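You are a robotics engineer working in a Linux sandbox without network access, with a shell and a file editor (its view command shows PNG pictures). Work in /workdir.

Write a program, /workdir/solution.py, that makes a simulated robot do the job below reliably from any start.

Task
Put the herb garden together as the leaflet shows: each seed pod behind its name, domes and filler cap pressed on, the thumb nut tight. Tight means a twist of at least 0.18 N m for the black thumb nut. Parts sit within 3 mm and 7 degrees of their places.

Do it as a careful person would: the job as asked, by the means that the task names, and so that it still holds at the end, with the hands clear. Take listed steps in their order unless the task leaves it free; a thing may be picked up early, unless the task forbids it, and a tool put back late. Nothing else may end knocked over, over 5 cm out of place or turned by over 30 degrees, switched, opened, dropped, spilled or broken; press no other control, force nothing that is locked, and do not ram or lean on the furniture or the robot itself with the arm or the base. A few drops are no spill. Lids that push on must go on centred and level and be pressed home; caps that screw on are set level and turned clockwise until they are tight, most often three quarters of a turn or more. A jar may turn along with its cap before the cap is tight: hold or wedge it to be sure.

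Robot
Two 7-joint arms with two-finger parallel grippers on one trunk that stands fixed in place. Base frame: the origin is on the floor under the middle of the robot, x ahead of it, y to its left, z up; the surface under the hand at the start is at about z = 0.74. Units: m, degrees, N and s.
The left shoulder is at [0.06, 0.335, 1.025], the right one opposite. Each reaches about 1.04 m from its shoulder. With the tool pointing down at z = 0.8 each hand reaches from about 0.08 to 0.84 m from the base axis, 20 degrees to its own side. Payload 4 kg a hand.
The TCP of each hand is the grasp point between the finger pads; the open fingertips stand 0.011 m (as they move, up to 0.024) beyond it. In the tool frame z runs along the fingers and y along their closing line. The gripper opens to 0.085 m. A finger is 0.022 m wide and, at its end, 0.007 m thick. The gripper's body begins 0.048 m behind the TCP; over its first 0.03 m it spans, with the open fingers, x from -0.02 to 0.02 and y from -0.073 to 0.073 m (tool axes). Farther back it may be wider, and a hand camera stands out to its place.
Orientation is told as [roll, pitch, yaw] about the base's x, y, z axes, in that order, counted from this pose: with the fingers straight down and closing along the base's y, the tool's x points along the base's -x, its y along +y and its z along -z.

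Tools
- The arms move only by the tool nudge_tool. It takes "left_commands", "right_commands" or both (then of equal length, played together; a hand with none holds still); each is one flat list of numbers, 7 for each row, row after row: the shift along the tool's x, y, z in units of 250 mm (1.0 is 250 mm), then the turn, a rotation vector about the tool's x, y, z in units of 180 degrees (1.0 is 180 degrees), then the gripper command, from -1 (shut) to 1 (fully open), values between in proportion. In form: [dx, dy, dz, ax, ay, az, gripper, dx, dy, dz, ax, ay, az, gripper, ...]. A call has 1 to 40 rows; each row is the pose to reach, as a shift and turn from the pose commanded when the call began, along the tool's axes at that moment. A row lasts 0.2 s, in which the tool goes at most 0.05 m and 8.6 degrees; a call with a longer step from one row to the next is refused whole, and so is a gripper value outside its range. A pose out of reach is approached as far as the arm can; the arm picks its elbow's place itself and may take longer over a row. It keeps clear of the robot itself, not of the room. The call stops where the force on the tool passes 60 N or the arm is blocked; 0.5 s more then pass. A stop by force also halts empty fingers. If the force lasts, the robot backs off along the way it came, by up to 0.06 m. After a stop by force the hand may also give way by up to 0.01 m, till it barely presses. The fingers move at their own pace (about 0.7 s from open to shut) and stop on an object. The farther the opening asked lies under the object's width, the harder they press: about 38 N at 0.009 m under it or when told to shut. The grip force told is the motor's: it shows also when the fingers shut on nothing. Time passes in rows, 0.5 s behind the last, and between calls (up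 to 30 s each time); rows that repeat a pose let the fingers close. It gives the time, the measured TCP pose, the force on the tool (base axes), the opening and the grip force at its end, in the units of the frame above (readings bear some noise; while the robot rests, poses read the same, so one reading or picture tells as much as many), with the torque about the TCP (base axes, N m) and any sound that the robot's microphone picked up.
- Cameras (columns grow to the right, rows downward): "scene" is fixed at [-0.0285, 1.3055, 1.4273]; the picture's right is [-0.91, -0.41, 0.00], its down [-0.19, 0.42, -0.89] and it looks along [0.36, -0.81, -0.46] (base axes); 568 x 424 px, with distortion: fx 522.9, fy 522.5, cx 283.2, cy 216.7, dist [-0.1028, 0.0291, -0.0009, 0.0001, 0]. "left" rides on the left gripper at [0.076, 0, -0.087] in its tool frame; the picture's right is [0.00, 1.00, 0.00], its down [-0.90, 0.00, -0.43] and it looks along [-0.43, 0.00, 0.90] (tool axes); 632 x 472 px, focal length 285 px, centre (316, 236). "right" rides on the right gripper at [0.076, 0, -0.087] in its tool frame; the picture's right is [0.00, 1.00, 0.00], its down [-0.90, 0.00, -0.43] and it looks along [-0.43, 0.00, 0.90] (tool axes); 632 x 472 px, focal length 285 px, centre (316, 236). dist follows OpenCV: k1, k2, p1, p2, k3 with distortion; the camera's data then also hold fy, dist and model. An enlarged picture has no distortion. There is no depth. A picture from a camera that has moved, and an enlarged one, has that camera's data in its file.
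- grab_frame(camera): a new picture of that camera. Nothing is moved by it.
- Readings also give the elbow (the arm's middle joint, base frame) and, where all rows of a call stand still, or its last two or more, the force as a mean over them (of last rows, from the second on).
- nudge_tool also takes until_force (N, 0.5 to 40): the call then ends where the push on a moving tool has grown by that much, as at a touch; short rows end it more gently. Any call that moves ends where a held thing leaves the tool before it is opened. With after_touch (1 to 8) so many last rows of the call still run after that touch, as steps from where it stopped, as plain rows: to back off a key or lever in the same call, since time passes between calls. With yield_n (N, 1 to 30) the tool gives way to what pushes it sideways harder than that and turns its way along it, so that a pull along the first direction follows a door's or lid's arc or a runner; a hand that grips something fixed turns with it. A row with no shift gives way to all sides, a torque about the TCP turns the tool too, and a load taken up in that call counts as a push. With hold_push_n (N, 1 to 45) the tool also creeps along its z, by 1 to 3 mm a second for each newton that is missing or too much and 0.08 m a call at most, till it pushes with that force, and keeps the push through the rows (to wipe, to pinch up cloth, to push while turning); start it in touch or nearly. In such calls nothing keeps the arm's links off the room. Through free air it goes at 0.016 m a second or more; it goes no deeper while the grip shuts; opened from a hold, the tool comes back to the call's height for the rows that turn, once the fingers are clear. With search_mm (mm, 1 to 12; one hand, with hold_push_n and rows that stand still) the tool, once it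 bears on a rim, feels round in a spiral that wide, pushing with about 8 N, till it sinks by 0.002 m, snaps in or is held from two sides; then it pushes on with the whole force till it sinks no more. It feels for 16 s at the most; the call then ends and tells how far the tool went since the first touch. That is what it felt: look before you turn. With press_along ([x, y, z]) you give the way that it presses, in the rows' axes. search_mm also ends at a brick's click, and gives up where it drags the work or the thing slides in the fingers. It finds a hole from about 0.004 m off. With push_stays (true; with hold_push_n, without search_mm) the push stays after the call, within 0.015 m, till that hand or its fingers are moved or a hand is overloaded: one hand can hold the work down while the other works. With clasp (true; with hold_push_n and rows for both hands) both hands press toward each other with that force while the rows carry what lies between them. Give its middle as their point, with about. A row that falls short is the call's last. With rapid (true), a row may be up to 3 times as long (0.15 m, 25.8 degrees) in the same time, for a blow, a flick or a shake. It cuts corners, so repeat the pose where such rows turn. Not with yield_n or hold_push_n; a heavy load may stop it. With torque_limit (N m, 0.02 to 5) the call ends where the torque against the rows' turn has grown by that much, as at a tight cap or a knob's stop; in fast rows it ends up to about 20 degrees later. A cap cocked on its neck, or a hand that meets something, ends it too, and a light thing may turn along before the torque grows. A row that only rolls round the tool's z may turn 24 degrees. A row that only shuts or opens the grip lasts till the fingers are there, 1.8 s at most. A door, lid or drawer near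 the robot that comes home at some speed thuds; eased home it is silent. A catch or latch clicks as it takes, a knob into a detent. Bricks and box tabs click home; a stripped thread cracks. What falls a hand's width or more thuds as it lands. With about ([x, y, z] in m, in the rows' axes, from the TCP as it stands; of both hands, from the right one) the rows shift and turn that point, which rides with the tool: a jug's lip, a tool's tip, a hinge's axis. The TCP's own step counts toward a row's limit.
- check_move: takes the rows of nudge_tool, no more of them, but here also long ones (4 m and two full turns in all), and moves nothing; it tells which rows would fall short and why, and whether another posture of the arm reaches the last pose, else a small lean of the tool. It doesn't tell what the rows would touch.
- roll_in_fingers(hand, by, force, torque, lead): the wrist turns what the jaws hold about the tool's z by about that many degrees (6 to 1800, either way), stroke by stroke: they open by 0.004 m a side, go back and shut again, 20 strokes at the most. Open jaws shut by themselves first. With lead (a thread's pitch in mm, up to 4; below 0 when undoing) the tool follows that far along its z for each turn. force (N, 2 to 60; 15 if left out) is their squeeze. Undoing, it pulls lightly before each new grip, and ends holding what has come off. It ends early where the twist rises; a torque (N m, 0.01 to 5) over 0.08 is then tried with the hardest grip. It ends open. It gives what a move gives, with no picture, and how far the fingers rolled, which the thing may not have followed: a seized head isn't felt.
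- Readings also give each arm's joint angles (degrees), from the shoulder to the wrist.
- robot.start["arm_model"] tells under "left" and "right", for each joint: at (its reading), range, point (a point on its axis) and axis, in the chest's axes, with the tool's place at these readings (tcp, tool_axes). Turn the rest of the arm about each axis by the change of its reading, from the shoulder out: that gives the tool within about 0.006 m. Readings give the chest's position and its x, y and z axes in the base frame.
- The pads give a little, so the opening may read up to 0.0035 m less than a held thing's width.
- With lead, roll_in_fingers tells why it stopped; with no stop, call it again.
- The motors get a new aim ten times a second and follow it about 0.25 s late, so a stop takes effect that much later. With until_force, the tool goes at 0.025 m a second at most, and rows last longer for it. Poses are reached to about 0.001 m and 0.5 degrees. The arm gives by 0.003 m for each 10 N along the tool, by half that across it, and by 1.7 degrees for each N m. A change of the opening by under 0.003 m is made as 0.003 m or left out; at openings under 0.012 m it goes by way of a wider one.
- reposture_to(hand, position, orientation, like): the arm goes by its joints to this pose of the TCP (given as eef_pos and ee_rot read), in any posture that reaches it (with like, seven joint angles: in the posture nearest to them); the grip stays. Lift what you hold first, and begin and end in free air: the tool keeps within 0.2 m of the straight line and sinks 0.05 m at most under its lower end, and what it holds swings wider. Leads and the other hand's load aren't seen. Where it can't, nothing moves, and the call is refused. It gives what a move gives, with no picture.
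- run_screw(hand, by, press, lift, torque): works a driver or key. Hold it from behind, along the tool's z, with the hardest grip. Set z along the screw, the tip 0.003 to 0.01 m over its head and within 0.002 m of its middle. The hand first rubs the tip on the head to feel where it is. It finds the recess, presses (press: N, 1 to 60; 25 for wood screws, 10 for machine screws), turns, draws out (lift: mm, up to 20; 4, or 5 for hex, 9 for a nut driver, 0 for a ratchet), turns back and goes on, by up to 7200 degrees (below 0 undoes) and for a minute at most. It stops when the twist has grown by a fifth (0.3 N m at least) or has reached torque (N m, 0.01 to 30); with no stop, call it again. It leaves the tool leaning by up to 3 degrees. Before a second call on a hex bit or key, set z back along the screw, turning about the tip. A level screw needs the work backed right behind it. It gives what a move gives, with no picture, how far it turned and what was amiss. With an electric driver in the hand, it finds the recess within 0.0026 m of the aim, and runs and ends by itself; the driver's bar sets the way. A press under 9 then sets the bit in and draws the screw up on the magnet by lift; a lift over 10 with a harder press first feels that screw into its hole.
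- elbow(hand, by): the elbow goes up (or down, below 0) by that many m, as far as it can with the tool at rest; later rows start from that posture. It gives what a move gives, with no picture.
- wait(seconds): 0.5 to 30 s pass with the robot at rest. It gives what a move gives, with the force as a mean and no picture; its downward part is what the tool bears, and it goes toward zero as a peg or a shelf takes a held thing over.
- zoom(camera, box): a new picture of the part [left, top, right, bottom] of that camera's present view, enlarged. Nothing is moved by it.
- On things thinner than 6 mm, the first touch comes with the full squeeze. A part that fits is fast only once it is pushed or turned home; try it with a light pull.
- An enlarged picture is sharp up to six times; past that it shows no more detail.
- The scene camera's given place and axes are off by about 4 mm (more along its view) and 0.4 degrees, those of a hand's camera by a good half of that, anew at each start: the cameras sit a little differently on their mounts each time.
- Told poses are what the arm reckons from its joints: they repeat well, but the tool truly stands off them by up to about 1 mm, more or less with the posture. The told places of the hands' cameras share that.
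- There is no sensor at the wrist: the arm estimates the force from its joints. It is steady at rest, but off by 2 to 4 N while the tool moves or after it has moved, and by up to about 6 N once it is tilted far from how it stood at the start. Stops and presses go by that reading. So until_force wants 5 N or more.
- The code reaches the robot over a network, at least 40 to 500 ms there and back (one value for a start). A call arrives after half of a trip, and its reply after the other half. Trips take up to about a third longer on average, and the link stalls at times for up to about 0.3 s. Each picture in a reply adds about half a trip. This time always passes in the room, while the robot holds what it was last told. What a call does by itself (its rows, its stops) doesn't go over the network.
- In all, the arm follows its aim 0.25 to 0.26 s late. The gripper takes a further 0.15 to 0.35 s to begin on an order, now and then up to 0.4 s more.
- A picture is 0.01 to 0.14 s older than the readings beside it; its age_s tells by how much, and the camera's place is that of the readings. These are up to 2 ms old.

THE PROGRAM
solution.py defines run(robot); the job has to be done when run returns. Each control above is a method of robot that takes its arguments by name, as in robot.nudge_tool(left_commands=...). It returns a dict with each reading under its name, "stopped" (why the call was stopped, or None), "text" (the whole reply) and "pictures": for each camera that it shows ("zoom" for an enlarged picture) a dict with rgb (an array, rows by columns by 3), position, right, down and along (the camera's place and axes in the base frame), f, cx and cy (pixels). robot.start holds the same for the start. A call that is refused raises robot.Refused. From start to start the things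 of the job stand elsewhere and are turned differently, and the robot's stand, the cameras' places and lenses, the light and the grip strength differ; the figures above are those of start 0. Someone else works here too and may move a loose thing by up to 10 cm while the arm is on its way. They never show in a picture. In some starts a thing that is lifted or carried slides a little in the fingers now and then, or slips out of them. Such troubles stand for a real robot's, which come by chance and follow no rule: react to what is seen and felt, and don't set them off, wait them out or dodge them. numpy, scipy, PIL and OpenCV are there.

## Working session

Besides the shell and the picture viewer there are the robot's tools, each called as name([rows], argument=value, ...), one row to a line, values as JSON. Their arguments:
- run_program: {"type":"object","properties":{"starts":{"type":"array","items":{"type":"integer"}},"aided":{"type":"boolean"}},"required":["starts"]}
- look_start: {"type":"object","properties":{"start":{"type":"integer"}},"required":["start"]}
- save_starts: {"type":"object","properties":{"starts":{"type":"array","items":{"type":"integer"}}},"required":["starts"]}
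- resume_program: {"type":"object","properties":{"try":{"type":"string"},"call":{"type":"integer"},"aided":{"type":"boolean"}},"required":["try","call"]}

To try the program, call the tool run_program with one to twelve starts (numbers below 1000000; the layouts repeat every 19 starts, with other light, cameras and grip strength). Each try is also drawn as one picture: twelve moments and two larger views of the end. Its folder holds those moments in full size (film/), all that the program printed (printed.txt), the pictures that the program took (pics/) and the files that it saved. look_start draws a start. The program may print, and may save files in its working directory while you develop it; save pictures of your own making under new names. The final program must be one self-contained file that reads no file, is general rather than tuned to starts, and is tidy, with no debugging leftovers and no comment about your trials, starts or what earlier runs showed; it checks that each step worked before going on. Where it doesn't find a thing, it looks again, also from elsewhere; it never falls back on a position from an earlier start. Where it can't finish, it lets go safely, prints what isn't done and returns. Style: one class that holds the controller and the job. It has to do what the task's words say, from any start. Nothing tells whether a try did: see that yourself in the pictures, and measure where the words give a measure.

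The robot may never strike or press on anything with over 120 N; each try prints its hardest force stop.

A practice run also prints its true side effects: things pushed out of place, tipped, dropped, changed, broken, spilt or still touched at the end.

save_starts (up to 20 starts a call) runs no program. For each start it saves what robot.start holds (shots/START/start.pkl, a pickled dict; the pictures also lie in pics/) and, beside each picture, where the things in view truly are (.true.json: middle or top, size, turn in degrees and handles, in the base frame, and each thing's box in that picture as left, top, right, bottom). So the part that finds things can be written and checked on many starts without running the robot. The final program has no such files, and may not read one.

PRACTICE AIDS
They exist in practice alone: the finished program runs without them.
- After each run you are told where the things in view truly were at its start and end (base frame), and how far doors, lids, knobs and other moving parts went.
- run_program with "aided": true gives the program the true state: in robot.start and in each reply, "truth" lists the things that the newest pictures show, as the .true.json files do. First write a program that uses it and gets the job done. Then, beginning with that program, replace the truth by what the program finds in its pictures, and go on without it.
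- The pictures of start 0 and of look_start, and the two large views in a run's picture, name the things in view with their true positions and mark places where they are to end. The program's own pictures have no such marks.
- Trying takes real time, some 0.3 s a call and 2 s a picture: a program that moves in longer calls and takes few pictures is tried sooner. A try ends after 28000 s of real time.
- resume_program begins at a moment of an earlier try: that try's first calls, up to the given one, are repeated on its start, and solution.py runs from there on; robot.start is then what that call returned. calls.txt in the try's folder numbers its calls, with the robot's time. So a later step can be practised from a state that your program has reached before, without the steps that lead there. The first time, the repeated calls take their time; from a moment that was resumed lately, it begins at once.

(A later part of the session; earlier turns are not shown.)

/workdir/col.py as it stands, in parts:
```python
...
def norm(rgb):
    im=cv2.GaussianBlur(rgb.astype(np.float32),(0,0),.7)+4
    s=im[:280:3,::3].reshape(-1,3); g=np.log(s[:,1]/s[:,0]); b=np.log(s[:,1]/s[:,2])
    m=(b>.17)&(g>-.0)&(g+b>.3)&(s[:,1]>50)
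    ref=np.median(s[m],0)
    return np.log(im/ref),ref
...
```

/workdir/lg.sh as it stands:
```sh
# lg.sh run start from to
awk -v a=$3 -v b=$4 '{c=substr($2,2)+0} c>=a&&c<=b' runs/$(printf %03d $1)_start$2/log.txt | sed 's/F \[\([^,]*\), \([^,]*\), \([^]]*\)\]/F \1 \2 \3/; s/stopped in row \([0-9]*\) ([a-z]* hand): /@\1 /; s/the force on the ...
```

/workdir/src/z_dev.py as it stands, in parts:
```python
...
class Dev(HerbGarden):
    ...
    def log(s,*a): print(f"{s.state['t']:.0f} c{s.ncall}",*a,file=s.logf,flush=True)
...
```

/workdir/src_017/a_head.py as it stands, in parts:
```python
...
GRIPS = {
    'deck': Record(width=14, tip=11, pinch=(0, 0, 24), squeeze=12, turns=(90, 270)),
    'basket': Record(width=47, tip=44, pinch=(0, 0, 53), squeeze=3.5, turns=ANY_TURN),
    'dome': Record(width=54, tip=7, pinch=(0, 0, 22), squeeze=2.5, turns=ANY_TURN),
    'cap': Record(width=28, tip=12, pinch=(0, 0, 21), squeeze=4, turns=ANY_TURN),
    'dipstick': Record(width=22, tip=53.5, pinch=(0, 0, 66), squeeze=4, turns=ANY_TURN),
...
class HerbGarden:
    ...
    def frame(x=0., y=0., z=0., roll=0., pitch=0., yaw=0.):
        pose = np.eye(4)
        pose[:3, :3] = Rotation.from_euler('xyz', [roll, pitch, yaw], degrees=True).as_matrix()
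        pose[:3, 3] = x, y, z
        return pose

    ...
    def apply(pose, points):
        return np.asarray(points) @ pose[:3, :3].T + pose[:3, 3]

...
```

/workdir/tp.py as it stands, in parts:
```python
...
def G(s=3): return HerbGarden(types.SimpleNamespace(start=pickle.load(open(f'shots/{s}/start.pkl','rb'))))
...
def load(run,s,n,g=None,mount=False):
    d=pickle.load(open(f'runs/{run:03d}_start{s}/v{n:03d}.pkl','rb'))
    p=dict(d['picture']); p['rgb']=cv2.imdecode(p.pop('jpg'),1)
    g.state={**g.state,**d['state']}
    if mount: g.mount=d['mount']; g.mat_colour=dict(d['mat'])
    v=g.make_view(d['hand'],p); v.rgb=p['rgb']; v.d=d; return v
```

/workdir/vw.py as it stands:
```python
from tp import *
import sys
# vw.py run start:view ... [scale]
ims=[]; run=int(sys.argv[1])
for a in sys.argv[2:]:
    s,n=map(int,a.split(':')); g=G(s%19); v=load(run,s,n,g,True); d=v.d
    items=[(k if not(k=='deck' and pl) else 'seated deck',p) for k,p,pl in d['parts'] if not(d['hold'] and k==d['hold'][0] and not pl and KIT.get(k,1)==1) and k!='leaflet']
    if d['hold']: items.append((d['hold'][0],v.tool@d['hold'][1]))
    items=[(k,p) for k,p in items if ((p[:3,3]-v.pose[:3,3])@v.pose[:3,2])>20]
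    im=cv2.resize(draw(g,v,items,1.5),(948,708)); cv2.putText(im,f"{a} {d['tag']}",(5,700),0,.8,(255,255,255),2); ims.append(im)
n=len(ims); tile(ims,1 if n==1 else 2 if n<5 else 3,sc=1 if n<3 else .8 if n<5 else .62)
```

run_program(starts=[39,43,44,47,51,54,56], aided=true)

```text
start 39: the program ran to its end; ended at 833 s after 386 calls; force stops 0; side effects: none; picture: runs/018_start39/film.png
truly, at the start (base frame, m): herb trough middle [0.679, 0.087, 0.776], turned 101.0 degrees; grey planter deck middle [0.443, 0.103, 0.755], turned -79.0 degrees; net basket middle [0.407, -0.395, 0.768], turned -133.0 degrees; green basil pod middle [0.501, -0.119, 0.767], turned -121.0 degrees; net basket middle [0.581, -0.168, 0.768], turned 86.0 degrees; purple chive pod middle [0.54, -0.234, 0.767], turned -106.0 degrees; net basket middle [0.387, -0.13, 0.768], turned -160.0 degrees; yellow dill pod middle [0.605, -0.244, 0.767], turned -117.0 degrees; net basket middle [0.769, -0.181, 0.768], turned 32.0 degrees; red thyme pod middle [0.454, -0.214, 0.767], turned 149.0 degrees; orange dipstick middle [0.38, 0.358, 0.775], turned 119.0 degrees; lamp post middle [0.67, 0.345, 0.836], turned -90.0 degrees; white lamp hood middle [0.623, 0.526, 0.75], turned -8.0 degrees; clear dome middle [0.41, -0.303, 0.758], turned -90.0 degrees; clear dome middle [0.497, -0.344, 0.758], turned -140.0 degrees; clear dome middle [0.593, -0.318, 0.758], turned -103.0 degrees
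truly, at the end (base frame, m): herb trough middle [0.564, 0.049, 0.776], turned 101.0 degrees; grey planter deck middle [0.582, 0.052, 0.819], turned 101.0 degrees; net basket middle [0.599, 0.004, 0.798], turned -90.0 degrees; green basil pod middle [0.61, -0.062, 0.813], turned -123.0 degrees; net basket middle [0.58, 0.102, 0.798], turned 96.0 degrees; purple chive pod middle [0.598, 0.005, 0.813], turned -15.0 degrees; net basket middle [0.611, -0.061, 0.798], turned -136.0 degrees; yellow dill pod middle [0.58, 0.103, 0.813], turned -89.0 degrees; net basket middle [0.568, 0.166, 0.798], turned 73.0 degrees; red thyme pod middle [0.567, 0.166, 0.813], turned -170.0 degrees; orange dipstick middle [0.562, -0.037, 0.795], turned 41.0 degrees; lamp post middle [0.507, 0.039, 0.861], turned -169.0 degrees; white lamp hood middle [0.554, 0.047, 0.929], turned 100.0 degrees; clear dome middle [0.611, -0.061, 0.837], turned -74.0 degrees; clear dome middle [0.599, 0.004, 0.837], turned -111.0 degrees; clear dome middle [0.58, 0.102, 0.837], turned -62.0 degrees
The herb garden is put together.

start 43: the program ran to its end; ended at 1064 s after 489 calls; force stops 0; side effects: none; picture: runs/018_start43/film.png
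truly, at the start (base frame, m): herb trough middle [0.555, -0.089, 0.776], turned -87.0 degrees; grey planter deck middle [0.388, -0.121, 0.755], turned -88.0 degrees; net basket middle [0.403, -0.334, 0.768], turned -107.0 degrees; green basil pod middle [0.511, -0.362, 0.767], turned -62.0 degrees; net basket middle [0.484, -0.585, 0.768], turned 101.0 degrees; purple chive pod middle [0.329, -0.409, 0.767], turned 167.0 degrees; net basket middle [0.599, -0.361, 0.768], turned 107.0 degrees; yellow dill pod middle [0.697, -0.379, 0.767], turned -110.0 degrees; net basket middle [0.704, -0.185, 0.768], turned -88.0 degrees; red thyme pod middle [0.501, -0.421, 0.767], turned -105.0 degrees; orange dipstick middle [0.801, -0.079, 0.775], turned -118.0 degrees; lamp post middle [0.62, 0.145, 0.836], turned -90.0 degrees; white lamp hood middle [0.543, 0.273, 0.75], turned -10.0 degrees; clear dome middle [0.415, -0.427, 0.758], turned 89.0 degrees; clear dome middle [0.366, -0.525, 0.758], turned -93.0 degrees; clear dome middle [0.583, -0.439, 0.758], turned -90.0 degrees
truly, at the end (base frame, m): herb trough middle [0.503, -0.078, 0.776], turned -88.0 degrees; grey planter deck middle [0.484, -0.078, 0.819], turned -88.0 degrees; net basket middle [0.471, 0.038, 0.798], turned -59.0 degrees; green basil pod middle [0.471, 0.038, 0.813], turned -13.0 degrees; net basket middle [0.473, -0.029, 0.798], turned 176.0 degrees; purple chive pod middle [0.473, -0.03, 0.813], turned -145.0 degrees; net basket middle [0.477, -0.128, 0.798], turned 137.0 degrees; yellow dill pod middle [0.477, -0.127, 0.813], turned -77.0 degrees; net basket middle [0.481, -0.194, 0.798], turned -87.0 degrees; red thyme pod middle [0.482, -0.194, 0.813], turned -72.0 degrees; orange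 dipstick middle [0.517, 0.007, 0.795], turned 4.0 degrees; lamp post middle [0.561, -0.076, 0.861], turned -88.0 degrees; white lamp hood middle [0.513, -0.077, 0.929], turned -89.0 degrees; clear dome middle [0.473, -0.029, 0.837], turned 134.0 degrees; clear dome middle [0.471, 0.038, 0.837], turned -16.0 degrees; clear dome middle [0.477, -0.128, 0.837], turned -59.0 degrees
Trying again, as the nut did not get tight.
The herb garden is put together.

start 44: the program ran to its end; ended at 725 s after 382 calls; force stops 0; side effects: none; picture: runs/018_start44/film.png
truly, at the start (base frame, m): herb trough middle [0.65, -0.098, 0.776], turned 95.0 degrees; grey planter deck middle [0.469, -0.082, 0.755], turned -91.0 degrees; net basket middle [0.451, -0.364, 0.768], turned -112.0 degrees; green basil pod middle [0.659, -0.358, 0.767], turned -80.0 degrees; net basket middle [0.531, -0.351, 0.768], turned -29.0 degrees; purple chive pod middle [0.431, -0.445, 0.767], turned -107.0 degrees; net basket middle [0.853, -0.579, 0.768], turned -72.0 degrees; yellow dill pod middle [0.726, -0.402, 0.767], turned -67.0 degrees; net basket middle [0.771, -0.33, 0.768], turned -68.0 degrees; red thyme pod middle [0.527, -0.434, 0.767], turned -113.0 degrees; orange dipstick middle [0.514, 0.243, 0.775], turned -173.0 degrees; lamp post middle [0.72, 0.145, 0.836], turned -90.0 degrees; white lamp hood middle [0.645, 0.354, 0.75], turned -177.0 degrees; clear dome middle [0.448, -0.545, 0.758], turned -79.0 degrees; clear dome middle [0.551, -0.55, 0.758], turned -146.0 degrees; clear dome middle [0.643, -0.452, 0.758], turned 27.0 degrees
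truly, at the end (base frame, m): herb trough middle [0.543, -0.06, 0.776], turned 94.0 degrees; grey planter deck middle [0.562, -0.058, 0.819], turned 94.0 degrees; net basket middle [0.579, -0.172, 0.798], turned -74.0 degrees; green basil pod middle [0.579, -0.171, 0.813], turned -43.0 degrees; net basket middle [0.573, -0.108, 0.798], turned -9.0 degrees; purple chive pod middle [0.573, -0.107, 0.813], turned -57.0 degrees; net basket middle [0.562, 0.059, 0.798], turned 37.0 degrees; yellow dill pod middle [0.566, -0.007, 0.813], turned -32.0 degrees; net basket middle [0.566, -0.008, 0.798], turned -18.0 degrees; red thyme pod middle [0.561, 0.059, 0.813], turned -63.0 degrees; orange dipstick middle [0.532, -0.144, 0.795], turned 146.0 degrees; lamp post middle [0.485, -0.063, 0.861], turned -86.0 degrees; white lamp hood middle [0.532, -0.06, 0.929], turned 93.0 degrees; clear dome middle [0.579, -0.172, 0.837], turned -26.0 degrees; clear dome middle [0.573, -0.108, 0.837], turned -96.0 degrees; clear dome middle [0.566, -0.008, 0.837], turned 78.0 degrees
The herb garden is put together.

start 47: the program ran to its end; ended at 754 s after 380 calls; force stops 0; side effects: none; picture: runs/018_start47/film.png
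truly, at the start (base frame, m): herb trough middle [0.495, -0.052, 0.776], turned -89.0 degrees; grey planter deck middle [0.298, -0.001, 0.755], turned -101.0 degrees; net basket middle [0.501, -0.283, 0.768], turned 157.0 degrees; green basil pod middle [0.381, -0.324, 0.767], turned -123.0 degrees; net basket middle [0.37, -0.58, 0.768], turned 107.0 degrees; purple chive pod middle [0.261, -0.368, 0.767], turned -101.0 degrees; net basket middle [0.268, -0.561, 0.768], turned 29.0 degrees; yellow dill pod middle [0.576, -0.398, 0.767], turned -8.0 degrees; net basket middle [0.629, -0.302, 0.768], turned -177.0 degrees; red thyme pod middle [0.259, -0.263, 0.767], turned -55.0 degrees; orange dipstick middle [0.603, 0.145, 0.775], turned -52.0 degrees; lamp post middle [0.52, 0.195, 0.836], turned -90.0 degrees; white lamp hood middle [0.362, 0.425, 0.75], turned 7.0 degrees; clear dome middle [0.256, -0.475, 0.758], turned -77.0 degrees; clear dome middle [0.351, -0.429, 0.758], turned -60.0 degrees; clear dome middle [0.442, -0.469, 0.758], turned -88.0 degrees
truly, at the end (base frame, m): herb trough middle [0.494, -0.052, 0.776], turned -89.0 degrees; grey planter deck middle [0.477, -0.051, 0.819], turned -89.0 degrees; net basket middle [0.47, -0.102, 0.798], turned -174.0 degrees; green basil pod middle [0.467, 0.066, 0.813], turned -77.0 degrees; net basket middle [0.468, -0.001, 0.798], turned -165.0 degrees; purple chive pod middle [0.468, 0.001, 0.813], turned -56.0 degrees; net basket middle [0.467, 0.065, 0.798], turned 121.0 degrees; yellow dill pod middle [0.469, -0.101, 0.813], turned 36.0 degrees; net basket middle [0.469, -0.167, 0.798], turned -165.0 degrees; red thyme pod middle [0.468, -0.167, 0.813], turned -27.0 degrees; orange dipstick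 middle [0.512, 0.032, 0.795], turned -67.0 degrees; lamp post middle [0.553, -0.052, 0.861], turned -89.0 degrees; white lamp hood middle [0.505, -0.052, 0.929], turned -91.0 degrees; clear dome middle [0.467, 0.065, 0.837], turned -1.0 degrees; clear dome middle [0.468, -0.001, 0.837], turned 0.0 degrees; clear dome middle [0.47, -0.102, 0.837], turned -29.0 degrees
The herb garden is put together.

start 51: the program ran to its end; ended at 466 s after 267 calls; force stops 0; side effects: none; picture: runs/018_start51/film.png
truly, at the start (base frame, m): herb trough middle [0.635, -0.007, 0.776], turned -84.0 degrees; grey planter deck middle [0.449, -0.082, 0.755], turned 83.0 degrees; net basket middle [0.439, -0.503, 0.768], turned -141.0 degrees; green basil pod middle [0.575, -0.292, 0.767], turned -127.0 degrees; net basket middle [0.556, -0.497, 0.768], turned 110.0 degrees; purple chive pod middle [0.385, -0.299, 0.767], turned -63.0 degrees; net basket middle [0.872, -0.335, 0.768], turned -51.0 degrees; yellow dill pod middle [0.736, -0.292, 0.767], turned 69.0 degrees; net basket middle [0.762, -0.489, 0.768], turned -165.0 degrees; red thyme pod middle [0.631, -0.309, 0.767], turned -72.0 degrees; orange dipstick middle [0.779, -0.085, 0.775], turned 175.0 degrees; lamp post middle [0.67, 0.245, 0.836], turned -90.0 degrees; white lamp hood middle [0.542, 0.482, 0.75], turned -172.0 degrees; clear dome middle [0.475, -0.326, 0.758], turned -158.0 degrees; clear dome middle [0.444, -0.414, 0.758], turned -90.0 degrees; clear dome middle [0.579, -0.405, 0.758], turned 100.0 degrees
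truly, at the end (base frame, m): herb trough middle [0.559, 0.01, 0.776], turned -84.0 degrees; grey planter deck middle [0.541, 0.01, 0.819], turned -84.0 degrees; net basket middle [0.522, 0.125, 0.798], turned -75.0 degrees; green basil pod middle [0.522, 0.126, 0.813], turned -91.0 degrees; net basket middle [0.528, 0.059, 0.798], turned 160.0 degrees; purple chive pod middle [0.529, 0.06, 0.813], turned -28.0 degrees; net basket middle [0.546, -0.107, 0.798], turned 14.0 degrees; yellow dill pod middle [0.408, -0.224, 0.755], turned 175.0 degrees; net basket middle [0.539, -0.041, 0.798], turned -101.0 degrees; red thyme pod middle [0.631, -0.309, 0.767], turned -72.0 degrees; orange dipstick middle [0.779, -0.085, 0.775], turned 175.0 degrees; lamp post middle [0.67, 0.245, 0.836], turned -90.0 degrees; white lamp hood middle [0.542, 0.482, 0.75], turned -172.0 degrees; clear dome middle [0.475, -0.326, 0.758], turned -158.0 degrees; clear dome middle [0.444, -0.414, 0.758], turned -90.0 degrees; clear dome middle [0.579, -0.405, 0.758], turned 100.0 degrees
Trying again, as the dill cannot be brought to its place as it is held.
Trying again, as no dill was found.
Trying again, as no dill was found.
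Giving up, as no dill was found. Not done: dill, thyme, dome, dome, dome, dome, cap, dipstick, post, hood, nut

start 54: the program ran to its end; ended at 754 s after 384 calls; force stops 0; side effects: none; picture: runs/018_start54/film.png
truly, at the start (base frame, m): herb trough middle [0.694, 0.051, 0.776], turned -176.0 degrees; grey planter deck middle [0.44, 0.015, 0.755], turned -85.0 degrees; net basket middle [0.569, -0.123, 0.768], turned 137.0 degrees; green basil pod middle [0.642, -0.209, 0.767], turned -104.0 degrees; net basket middle [0.528, -0.205, 0.768], turned -105.0 degrees; purple chive pod middle [0.454, -0.293, 0.767], turned -92.0 degrees; net basket middle [0.401, -0.196, 0.768], turned 17.0 degrees; yellow dill pod middle [0.698, -0.176, 0.767], turned -95.0 degrees; net basket middle [0.73, -0.092, 0.768], turned 165.0 degrees; red thyme pod middle [0.506, -0.272, 0.767], turned -104.0 degrees; orange dipstick middle [0.365, 0.354, 0.775], turned -92.0 degrees; lamp post middle [0.67, 0.295, 0.836], turned -90.0 degrees; white lamp hood middle [0.577, 0.499, 0.75], turned -34.0 degrees; clear dome middle [0.481, -0.456, 0.758], turned 92.0 degrees; clear dome middle [0.446, -0.364, 0.758], turned -104.0 degrees; clear dome middle [0.532, -0.345, 0.758], turned -102.0 degrees
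truly, at the end (base frame, m): herb trough middle [0.514, 0.01, 0.776], turned -175.0 degrees; grey planter deck middle [0.511, 0.028, 0.819], turned -175.0 degrees; net basket middle [0.461, 0.032, 0.798], turned 170.0 degrees; green basil pod middle [0.626, 0.048, 0.813], turned -62.0 degrees; net basket middle [0.561, 0.04, 0.798], turned -129.0 degrees; purple chive pod middle [0.561, 0.041, 0.813], turned -71.0 degrees; net basket middle [0.626, 0.047, 0.798], turned 73.0 degrees; yellow dill pod middle [0.46, 0.033, 0.813], turned -60.0 degrees; net basket middle [0.395, 0.026, 0.798], turned -147.0 degrees; red thyme pod middle [0.396, 0.026, 0.813], turned -40.0 degrees; orange dipstick middle [0.597, -0.001, 0.795], turned -134.0 degrees; lamp post middle [0.518, -0.048, 0.861], turned -85.0 degrees; white lamp hood middle [0.514, 0.0, 0.929], turned -176.0 degrees; clear dome middle [0.561, 0.04, 0.837], turned 143.0 degrees; clear dome middle [0.626, 0.047, 0.837], turned -54.0 degrees; clear dome middle [0.461, 0.032, 0.837], turned -52.0 degrees
The herb garden is put together.

start 56: the program ran to its end; ended at 722 s after 386 calls; force stops 0; side effects: none; picture: runs/018_start56/film.png
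truly, at the start (base frame, m): herb trough middle [0.678, -0.027, 0.776], turned 7.0 degrees; grey planter deck middle [0.422, -0.021, 0.755], turned 92.0 degrees; net basket middle [0.394, -0.507, 0.768], turned -56.0 degrees; green basil pod middle [0.665, -0.219, 0.767], turned -177.0 degrees; net basket middle [0.491, -0.251, 0.768], turned 74.0 degrees; purple chive pod middle [0.39, -0.264, 0.767], turned -74.0 degrees; net basket middle [0.593, -0.203, 0.768], turned 168.0 degrees; yellow dill pod middle [0.811, -0.188, 0.767], turned -66.0 degrees; net basket middle [0.72, -0.509, 0.768], turned 55.0 degrees; red thyme pod middle [0.569, -0.318, 0.767], turned -96.0 degrees; orange dipstick middle [0.583, 0.119, 0.775], turned 64.0 degrees; lamp post middle [0.67, 0.245, 0.836], turned -90.0 degrees; white lamp hood middle [0.625, 0.446, 0.75], turned 13.0 degrees; clear dome middle [0.4, -0.347, 0.758], turned -82.0 degrees; clear dome middle [0.473, -0.464, 0.758], turned -99.0 degrees; clear dome middle [0.592, -0.458, 0.758], turned -58.0 degrees
truly, at the end (base frame, m): herb trough middle [0.563, -0.057, 0.776], turned 6.0 degrees; grey planter deck middle [0.566, -0.075, 0.819], turned 6.0 degrees; net basket middle [0.452, -0.094, 0.798], turned -8.0 degrees; green basil pod middle [0.452, -0.094, 0.813], turned -157.0 degrees; net basket middle [0.517, -0.088, 0.798], turned 81.0 degrees; purple chive pod middle [0.518, -0.089, 0.813], turned -67.0 degrees; net basket middle [0.616, -0.077, 0.798], turned -166.0 degrees; yellow dill pod middle [0.616, -0.076, 0.813], turned -40.0 degrees; net basket middle [0.683, -0.07, 0.798], turned 91.0 degrees; red thyme pod middle [0.683, -0.069, 0.813], turned -62.0 degrees; orange dipstick middle [0.479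, -0.047, 0.795], turned 11.0 degrees; lamp post middle [0.557, 0.001, 0.861], turned -84.0 degrees; white lamp hood middle [0.562, -0.047, 0.929], turned 6.0 degrees; clear dome middle [0.452, -0.094, 0.837], turned -46.0 degrees; clear dome middle [0.517, -0.088, 0.837], turned -46.0 degrees; clear dome middle [0.616, -0.077, 0.837], turned -22.0 degrees
The herb garden is put together.
```

```bash
cd /workdir; n=$(grep "plan_pick ('dill" runs/018_start51/log.txt | head -1| awk '{print substr($2,2)}'); sh lg.sh 18 51 $n $((n+18)) 170; grep -c . /dev/null; grep -H "relocate\|RAISED" runs/018_*/log.txt | cut -c10-170 | grep -v start51
```

```text
c137 view 43 right inspect
c137 locate_trough (True (0.99 223 0) 539.9 10.4 740.0 -0.0 0.0 -84.4 err-0.7 2.2 -0.0 yaw-84.0 tilt0)
c137 is_seated (chive True 1.0 0.65 0.91 err0.1 -0.2 -0.0 yaw-28.0 tilt0)
c137 inspect 
c137 install chive ================
c137 plan_pick (dill (right 240 0 46 0.2))
c138   . r 11  735.7 -291.2 850.5 -0.2 -0.4 -120.0 F 1.1 0.7 -0.8 g 46.4 0.1  
c139 view 44 right pick
c139 locate (dill np.False_ 735.5 -291.6 740.0 -0.0 0.0 0.0 err-52.5 56.4 0.0 yaw44.0 tilt0)
c139 relocate (dill 788.2 -349.0 740.0 0.0 -0.0 0.0 err0.2 -1.0 -0.0 yaw44.0 tilt0)
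c139 plan_pick (dill (right 195 8 46 3.0))
c140   . r 7  786.0 -350.6 852.6 -0.4 8.4 -164.8 F 2.9 0.3 -0.4 g 46.4 0.1  
c141 view 45 right pick
c141 locate (dill np.True_ 787.9 -348.3 740.0 -0.0 -0.0 -0.0 err-0.1 -0.3 -0.0 yaw44.0 tilt0)
c142   . r 3  784.8 -348.3 824.8 0.2 7.9 -165.2 F 1.2 -0.4 0.7 g 46.4 0.1  
c143 view 46 right pick
c143 locate (dill np.True_ 788.1 -348.1 740.0 -0.0 -0.0 -0.0 err0.1 -0.1 -0.0 yaw44.0 tilt0)
c144   . r 5 uf: 6 786.2 -349.6 807.6 0.2 8.0 -165.2 F 2.3 -1.6 -1.0 g 46.4 0.1  
c145   . r 1  786.1 -349.4 808.1 0.2 7.9 -165.2 F 1.9 -1.7 -1.6 g 29.3 17.1  
c146   . r 16  540.7 -92.7 913.5 -0.1 7.9 -84.5 F 1.7 -2.1 -0.6 g 29.3 17.5  
c147 view 47 right aim
c147 locate_held (-21.1 -0.8 63.0 172.8 -26.2 16.5 err1.3 -6.2 0.7 yaw125.0 tilt0)
c147 locate_trough (True (0.96 192 0) 540.1 10.8 740.0 -0.0 0.0 -84.5 err-0.5 2.6 -0.0 yaw-84.0 tilt0)
c148   . r 7  538.7 -50.2 908.2 0.5 27.5 -84.4 F 1.8 -0.3 -2.7 g 29.3 17.1  
c149   . r 1  538.8 -49.8 898.2 0.1 26.8 -84.7 F 1.7 -0.7 -0.7 g 29.3 16.8  
c150   . r 11 uf: 6 538.5 -48.8 890.2 0.6 26.9 -84.3 F 1.6 -2.6 -0.7 g 29.3 16.8 @5 TOUCH
c151   . r 2 hold_push_n: 10 search_mm: 4 542.6 -47.3 889.4 0.6 27.2 -81.9 F -0.2 -2.9 7.8 g 29.3 17.4  
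c152   . r 9 uf: 6 542.4 -47.3 889.7 0.9 27.2 -81.8 F 1.4 -0.9 -0.6 g 29.3 17.6 @3 TOUCH
c152 aim RAISED Setback(the dill cannot be brought to its place as it is held)
c152 insert RAISED Setback(the dill cannot be brought to its place as it is held)
c152 install RAISED Setback(the dill cannot be brought to its place as it is held)
c153   . r 13  419.7 -253.8 893.6 -0.4 27.1 -90.3 F 2.5 -0.7 -0.7 g 29.3 17.5  
c154 view 48 right aim
c154 locate_held (-21.6 -1.4 63.3 172.8 -26.2 16.5 err0.2 -9.3 -2.6 yaw124.0 tilt27)
c155   . r 8  421.0 -209.8 841.2 0.4 26.9 -90.0 F 1.9 -0.9 -0.9 g 29.3 17.4  
0
start43/log.txt:876 c406 tighten RAISED Setback('the nut did not get tight')
start43/log.txt:876 c406 install RAISED Setback('the nut did not get tight')
start43/log.txt:905 c425 relocate_trough (0.7, [483.5, -80.1, 740.0, -0.0, -0.0, -87.8], 'err[-1.0, -1.3, 0.0] yaw-88.0 tilt0') (1s)
start56/log.txt:241 c152 relocate ('thyme', [604.3, -263.0, 740.0, 0.0, -0.0, -0.0], 'err[-2.7, -1.0, -0.0] yaw-82.0 tilt0') (0s)
start56/log.txt:242 c154 relocate ('thyme', [610.6, -252.3, 740.0, 0.0, 0.0, -0.0], 'err[-2.4, 0.7, -0.0] yaw-83.0 tilt0') (0s)
```

```bash
cd /workdir && n=$(grep "plan_pick ('nut" runs/018_start43/log.txt | head -1| awk '{print substr($2,2)}'); awk -v a=$((n+4)) '{c=substr($2,2)+0} c>=a' runs/018_start43/log.txt | sed 's/, / /g; s/ q7 [-0-9.]*//' | tr -d "'[]{}" | cut -d' ' -f2- | cut -c1-135 | awk 'NR<22 || /resists|RAISED|locate|SPY|seated/ || (NR>50&&NR<75)'
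```

```text
c297   . r 5  345.0 178.7 786.9 0.1 0.1 -149.9 F 2.1 -3.1 0.0 Tz 0.09 g 46.1 0.1  
c298 view 86 right pick
c298 locate (nut np.True_ 345.4 179.1 740.0 0.0 0.0 -0.0 ) (0s)
c299   . r 5 until_force: 6 346.6 178.8 768.6 0.1 0.1 -150.0 F 1.6 -1.6 0.8 Tz -0.07 g 46.1 0.0  
c300   . r 1  346.4 178.8 768.5 0.1 0.1 -150.0 F 1.6 -2.0 1.0 Tz -0.08 g 29.5 18.2  
c300 pick  (46s)
c301   . r 29  621.5 -110.5 988.9 0.0 0.2 -30.0 F 2.5 0.8 -1.6 Tz -0.01 g 29.5 17.8  
c302 view 87 right aim
c302 locate_held (-1.0 -0.7 28.4 -180.0 -0.2 30.0 ) (0s)
c302 locate_trough (True (0.96 53 0) 485.2 -80.9 740.0 -0.0 -0.0 -88.0 err0.7 -2.2 0.0 yaw-88.0 tilt0) (0s)
c303 view 88 right locate_top
c303 locate_top (hood True (0.79 81) 513.7 -78.6 920.2 0.3 0.0 -88.0 err-0.3 -1.6 2.2 yaw-88.0 tilt4) (3s)
c303 aim  (30s)
c304   . r 2  559.0 -76.3 995.8 0.1 0.2 -30.0 F 2.7 -0.9 -0.5 Tz 0.01 g 29.5 18.0  
c305   . r 1  558.8 -75.9 986.2 0.1 0.1 -30.0 F 3.0 -0.1 -0.8 Tz 0.02 g 29.5 18.2  
c306   . r 4 until_force: 6 559.5 -75.4 974.5 0.3 -0.1 -30.0 F 1.5 -1.1 1.9 Tz -0.11 g 29.5 18.4  
c306 insert  (46s)
c307   . r 13 hold_push_n: 5 560.6 -76.0 973.5 -0.4 -0.4 72.6 F 1.8 -0.2 4.8 Tz -0.01 g 29.5 18.0  
c308   . r 1  560.5 -76.3 973.5 -0.4 -0.4 72.7 F 1.4 -0.2 -1.3 Tz 0.0 g 38.4 0.0  
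c309   . r 1  560.5 -76.3 973.5 -0.4 -0.4 72.7 F 1.4 -0.2 -1.2 Tz 0.0 g 42.4 0.0  
c310   . r 12  560.0 -76.0 967.1 0.3 0.0 -3.0 F 2.9 -1.1 -0.7 Tz -0.11 g 42.4 0.1  
c335 resists False (46s)
c339   . r 11  559.2 -75.0 968.1 -0.4 0.0 97.4 F 2.6 -0.9 -1.5 Tz -0.1 g 29.5 18.0  
c340   . r 1  559.7 -75.0 968.1 -0.2 0.0 97.5 F 3.2 -1.5 0.2 Tz -0.07 g 29.5 27.4  
c341   . r 5  559.1 -75.2 968.0 -0.6 -0.2 77.6 F 3.3 0.7 -1.1 Tz -0.03 g 29.5 27.5  
c342   . r 1  559.3 -75.4 968.0 -0.1 0.1 77.6 F 0.4 -0.1 -0.6 Tz -0.14 g 41.6 0.1  
c342 resists False (42s)
c343   . r 1  559.2 -75.3 968.0 -0.1 0.1 77.6 F 0.6 -0.1 -0.7 Tz -0.15 g 41.6 0.1  
c344   . r 12  559.4 -75.0 968.2 0.4 -0.1 -2.6 F 0.2 -1.1 -2.6 Tz -0.08 g 41.6 0.1  
c345   . r 1  559.4 -75.8 967.8 0.3 -0.1 -2.7 F 1.3 0.4 -1.5 Tz -0.04 g 30.0 18.7  
c346   . r 11  560.1 -74.6 968.7 -0.3 -0.3 97.7 F 4.4 -1.0 -1.1 Tz 0.18 g 29.5 14.4  
c347   . r 1  560.1 -74.9 968.7 -0.4 -0.3 97.5 F 2.1 0.1 -0.5 Tz 0.16 g 29.5 27.4  
c348   . r 5  561.0 -74.6 968.8 -0.3 -0.1 78.1 F 5.1 1.3 1.0 Tz 0.19 g 29.5 27.8  
c349   . r 1  559.1 -75.4 968.9 -0.3 -0.1 77.5 F 1.2 1.0 -0.6 Tz 0.0 g 41.6 0.0  
c349 resists False (48s)
c350   . r 1  559.2 -75.4 968.8 -0.3 -0.1 77.6 F 1.3 1.0 -0.6 Tz -0.01 g 41.6 0.1  
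c351   . r 12  559.4 -74.9 967.2 0.2 -0.2 -2.6 F 0.9 -1.2 -1.1 Tz -0.04 g 41.6 0.0  
c352   . r 1  559.4 -75.2 967.4 0.2 -0.2 -2.8 F 1.6 -1.0 -0.5 Tz -0.04 g 29.5 18.0  
c353   . r 11  559.8 -74.9 967.6 -0.3 -0.3 97.6 F 5.2 2.1 -0.2 Tz 0.2 g 29.5 13.3  
c354   . r 1  560.1 -74.8 967.6 -0.2 -0.3 97.7 F 3.7 2.0 0.4 Tz 0.06 g 29.5 27.0  
c355   . r 5  560.6 -74.4 967.7 -0.2 -0.2 78.3 F 3.9 0.8 -0.2 Tz 0.25 g 29.5 28.1  
c356   . r 1  561.0 -74.0 967.6 -0.1 -0.1 78.5 F 1.1 -0.7 -1.9 Tz -0.12 g 41.6 0.1  
c356 resists True (54s)
c357   . r 1  561.0 -74.0 967.7 -0.1 -0.1 78.5 F 0.4 -0.9 -2.3 Tz -0.1 g 29.5 28.1  
c358   . r 5  560.2 -75.6 967.8 -0.2 -0.2 57.6 F 2.3 -1.5 -1.8 Tz 0.21 g 29.5 27.9  
c359   . r 1  559.4 -75.4 967.4 0.2 -0.2 57.4 F 1.2 -0.3 -1.4 Tz -0.04 g 42.4 0.1  
c359 resists False (49s)
c366 resists True (57s)
c369 resists False (40s)
c376 resists True (47s)
c379 resists False (38s)
c386 resists True (55s)
c389 resists False (43s)
c396 resists True (57s)
c399 resists False (43s)
c406 resists False (43s)
c406 tighten RAISED Setback(the nut did not get tight)
c406 install RAISED Setback(the nut did not get tight)
c425 relocate_trough (0.7 483.5 -80.1 740.0 -0.0 -0.0 -87.8 err-1.0 -1.3 0.0 yaw-88.0 tilt0) (1s)
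c457 resists False (38s)
c464 resists True (40s)
c467 resists False (31s)
c474 resists True (37s)
c477 resists True (30s)
c479 locate_trough (True (0.99 89 0) 484.5 -80.1 740.0 -0.0 -0.0 -88.1 err0.0 -1.5 0.0 yaw-88.0 tilt0) (0s)
c479 is_seated (nut True 1.0 0.85 0.91 ) (0s)
c481 locate_hood (-3.7 0.82 0.87) (0s)
c481 SPY trough503 -78 776 y-88.0 t0 post561 -75 861 y-88.0 t1 hood513 -74 929 y-92.0 t1
c488 locate_hood (-1.4 0.85 0.8) (0s)
c488 SPY trough503 -78 776 y-88.0 t0 post561 -76 861 y-88.0 t1 hood513 -77 929 y-89.0 t1
```

```bash
cd /workdir && python vw.py 18 51:47 51:48; cat > t30.py <<'E'
import glob,re
for f in sorted(glob.glob('runs/01[678]_*/log.txt')):
    L=open(f).read().split('\n'); o=[]
    for i,l in enumerate(L):
        if re.match(r'\d+ c\d+ resists',l):
            M=[x for x in L[i-6:i] if '  . ' in x][-2:]; tz=[float(re.search(r'Tz (\S+)',x).group(1)) for x in M]; gf=re.search(r' g \S+ (\S+)',M[0]).group(1)
            o.append('%.2f'%(tz[0]-tz[1]))
    if o: print(f[5:8],f.split('start')[1][:2],gf,*o)
E
python t30.py
```

```text
016 20 46.0 0.08 -0.06 0.60 0.41
016 30 38.8 0.02 0.08 0.35 0.40
016 34 43.6 -0.05 0.05 0.43 0.51
016 37 38.8 0.11 0.04 0.37 0.59
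017 38 40.4 0.02 -0.02 0.51 0.27 0.48 0.21 0.38 0.07 0.30 0.46 0.58
017 41 41.2 0.00 0.17 0.53 0.48
017 48 42.4 0.01 0.04 0.41 0.29 0.44 0.31
017 50 35.0 0.05 -0.02 0.35 0.55
017 53 40.5 -0.01 0.03 0.33 0.43
018 39 40.1 0.18 0.06 0.38 0.61
018 43 27.9 0.05 0.11 0.19 0.37 0.25 0.38 0.08 0.43 0.18 0.31 0.08 0.42 0.21 0.26 0.27 0.41 0.27 0.44 0.31
018 44 41.9 0.03 0.03 0.52 0.70
018 47 43.4 -0.09 0.03 0.62 0.55
018 54 40.6 0.06 0.04 0.38 0.54
018 56 46.7 0.11 0.04 0.53 0.65
```

View /workdir/v/m1.png

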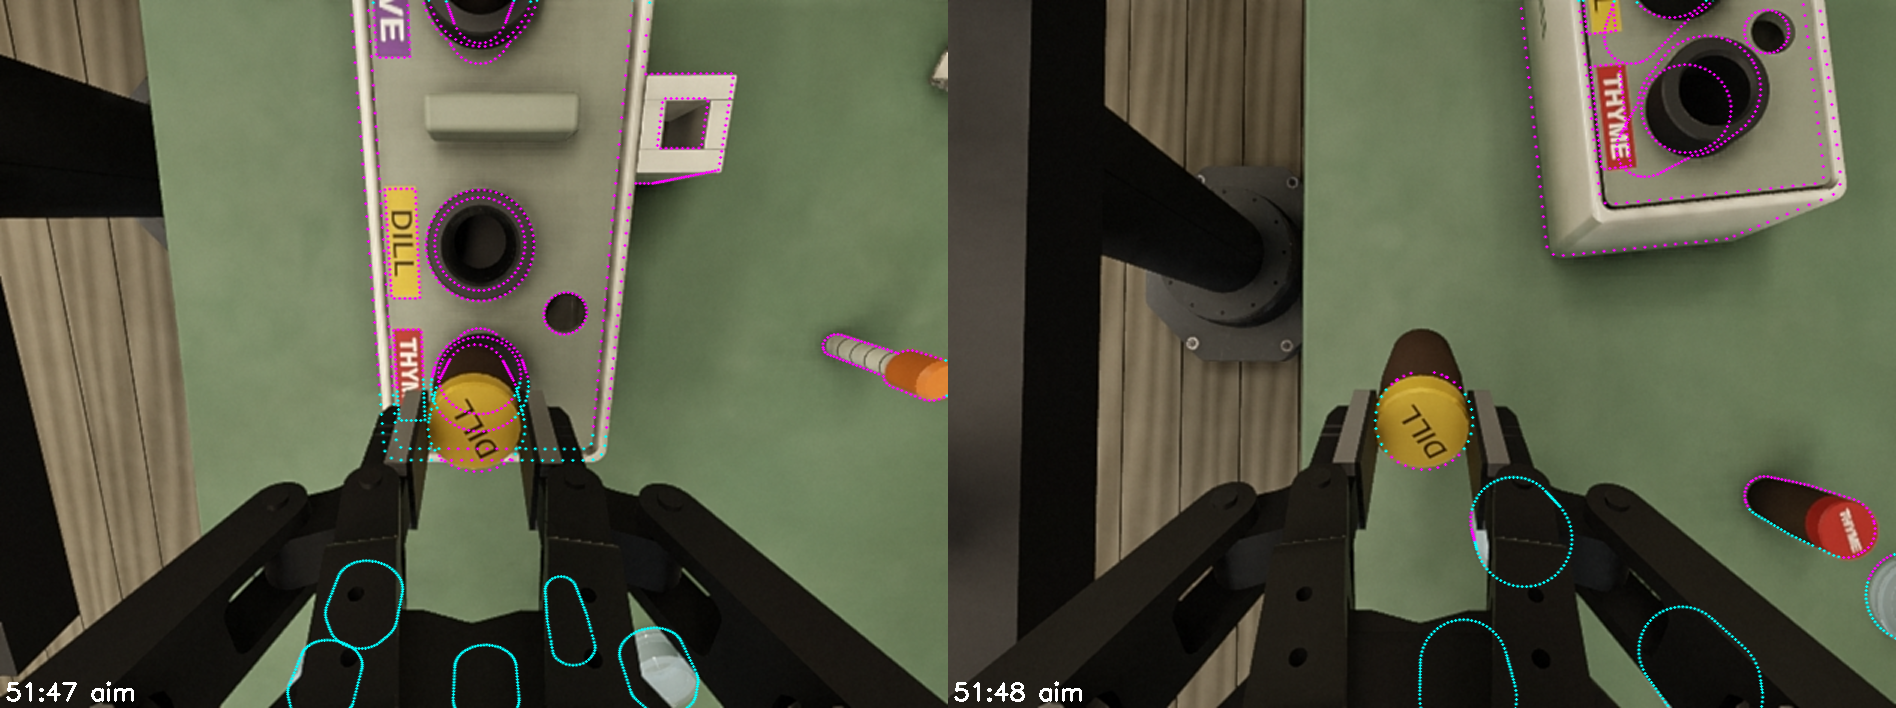

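```bash
cd /workdir && cat > t31.py <<'E'
from tp import *
import glob,re
n=0
for f in sorted(glob.glob('runs/01[5678]_*/log.txt')):
    run,s=int(f[5:8]),int(f.split('start')[1].split('/')[0]); T=open(f).read().split('\n'); g=G(s%19)
    for i,l in enumerate(T):
        m=re.match(r"\d+ c\d+ locate_held \((\[.*?\]), '(.*?)'",l)
        if not m: continue
        vn=int(T[i-1].split()[3]); d=pickle.load(open(f'runs/{run:03d}_start{s}/v{vn:03d}.pkl','rb'))
        if not d.get('hold'): continue
        k,H0=d['hold']; H1=g.frame(*eval(m.group(1))); n+=1
        sl=(g.apply(H1,GRIPS[k].pinch)-g.apply(H0,GRIPS[k].pinch)); ang=np.degrees(np.arccos(np.clip(H0[:3,2]@H1[:3,2],-1,1)))
        e=re.match(r'err(\[.*\]) yaw\S+ tilt(\d+)',m.group(2)); er,ti=(eval(e.group(1)),int(e.group(2))) if e else ([0,0,0],0)
        if np.linalg.norm(sl)>2.2 or ang>2.5 or ti>1 or 2.6<np.linalg.norm(er)<30: print(run,s,vn,k,'slide',sl.round(1),'swing %.0f'%ang,'err',er,'tilt',ti)
print(n)
E
python t31.py
```

```text
15 20 167 dill slide [3.6 0.5 0.1] swing 0 err [1.7, 3.3, -1.0] tilt 1
15 23 62 dome slide [ 1.7 -1.4  0.9] swing 0 err [0.4, 2.5, -0.0] tilt 0
15 25 71 basket slide [ 0.7 -0.5  0.1] swing 0 err [-1.7, 0.6, 5.8] tilt 0
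15 25 72 basket slide [-0.1 -0.2  0. ] swing 0 err [-1.1, 0.6, 5.0] tilt 1
15 25 73 basket slide [ 0.2  0.2 -0.1] swing 0 err [-1.0, 0.7, 4.0] tilt 0
15 27 69 dome slide [ 0.5 -0.8  1. ] swing 0 err [-1.0, 1.8, -1.7] tilt 0
15 27 73 dome slide [ 1.1 -0.9  1.2] swing 0 err [-1.2, 2.3, -1.5] tilt 0
15 27 85 dipstick slide [-0.8 -0.3 -0.1] swing 0 err [-0.3, 0.9, -0.2] tilt 2
15 30 62 dome slide [-0.3 -0.   1.1] swing 0 err [2.4, 0.7, -1.5] tilt 0
15 34 26 basket slide [2.5 1.2 0.3] swing 0 err [-2.0, -2.4, 0.6] tilt 0
15 37 22 basket slide [ 3.1 -0.8  0.1] swing 0 err [1.3, -0.3, 4.5] tilt 0
15 37 58 dome slide [ 1.4 -0.3  0.5] swing 0 err [2.8, 1.5, -1.3] tilt 0
16 30 31 hood slide [2.1 0.8 0. ] swing 1 err [1.0, -0.3, -0.0] tilt 0
16 37 30 hood slide [0.6 0.3 0.8] swing 1 err [-0.1, 0.7, 0.3] tilt 5
17 38 18 deck slide [-0.1 -1.7 -1.6] swing 0 err [-1.1, -0.5, -0.2] tilt 0
17 41 54 dome slide [-0.2 -0.3  2.5] swing 0 err [0.9, -0.9, -2.6] tilt 0
17 47 18 deck slide [ 0.9 -0.4  3.8] swing 0 err [0.9, 0.1, -0.1] tilt 1
18 43 38 basil slide [-1.1 -0.3 -0.2] swing 0 err [0.5, -2.6, 0.2] tilt 0
18 44 42 chive slide [0.2 1.2 0. ] swing 0 err [2.6, 0.0, -0.2] tilt 0
18 47 22 basket slide [ 1.5 -0.8  1.1] swing 0 err [1.4, 1.3, 1.8] tilt 0
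18 47 74 dipstick slide [-0.2 -0.1 -0.1] swing 0 err [0.8, -1.1, -0.3] tilt 2
18 51 47 dill slide [ 2.3 -0.6  0.4] swing 19 err [1.3, -6.2, 0.7] tilt 0
18 51 48 dill slide [-0.4 -0.6  0.3] swing 0 err [0.2, -9.3, -2.6] tilt 27
549
```

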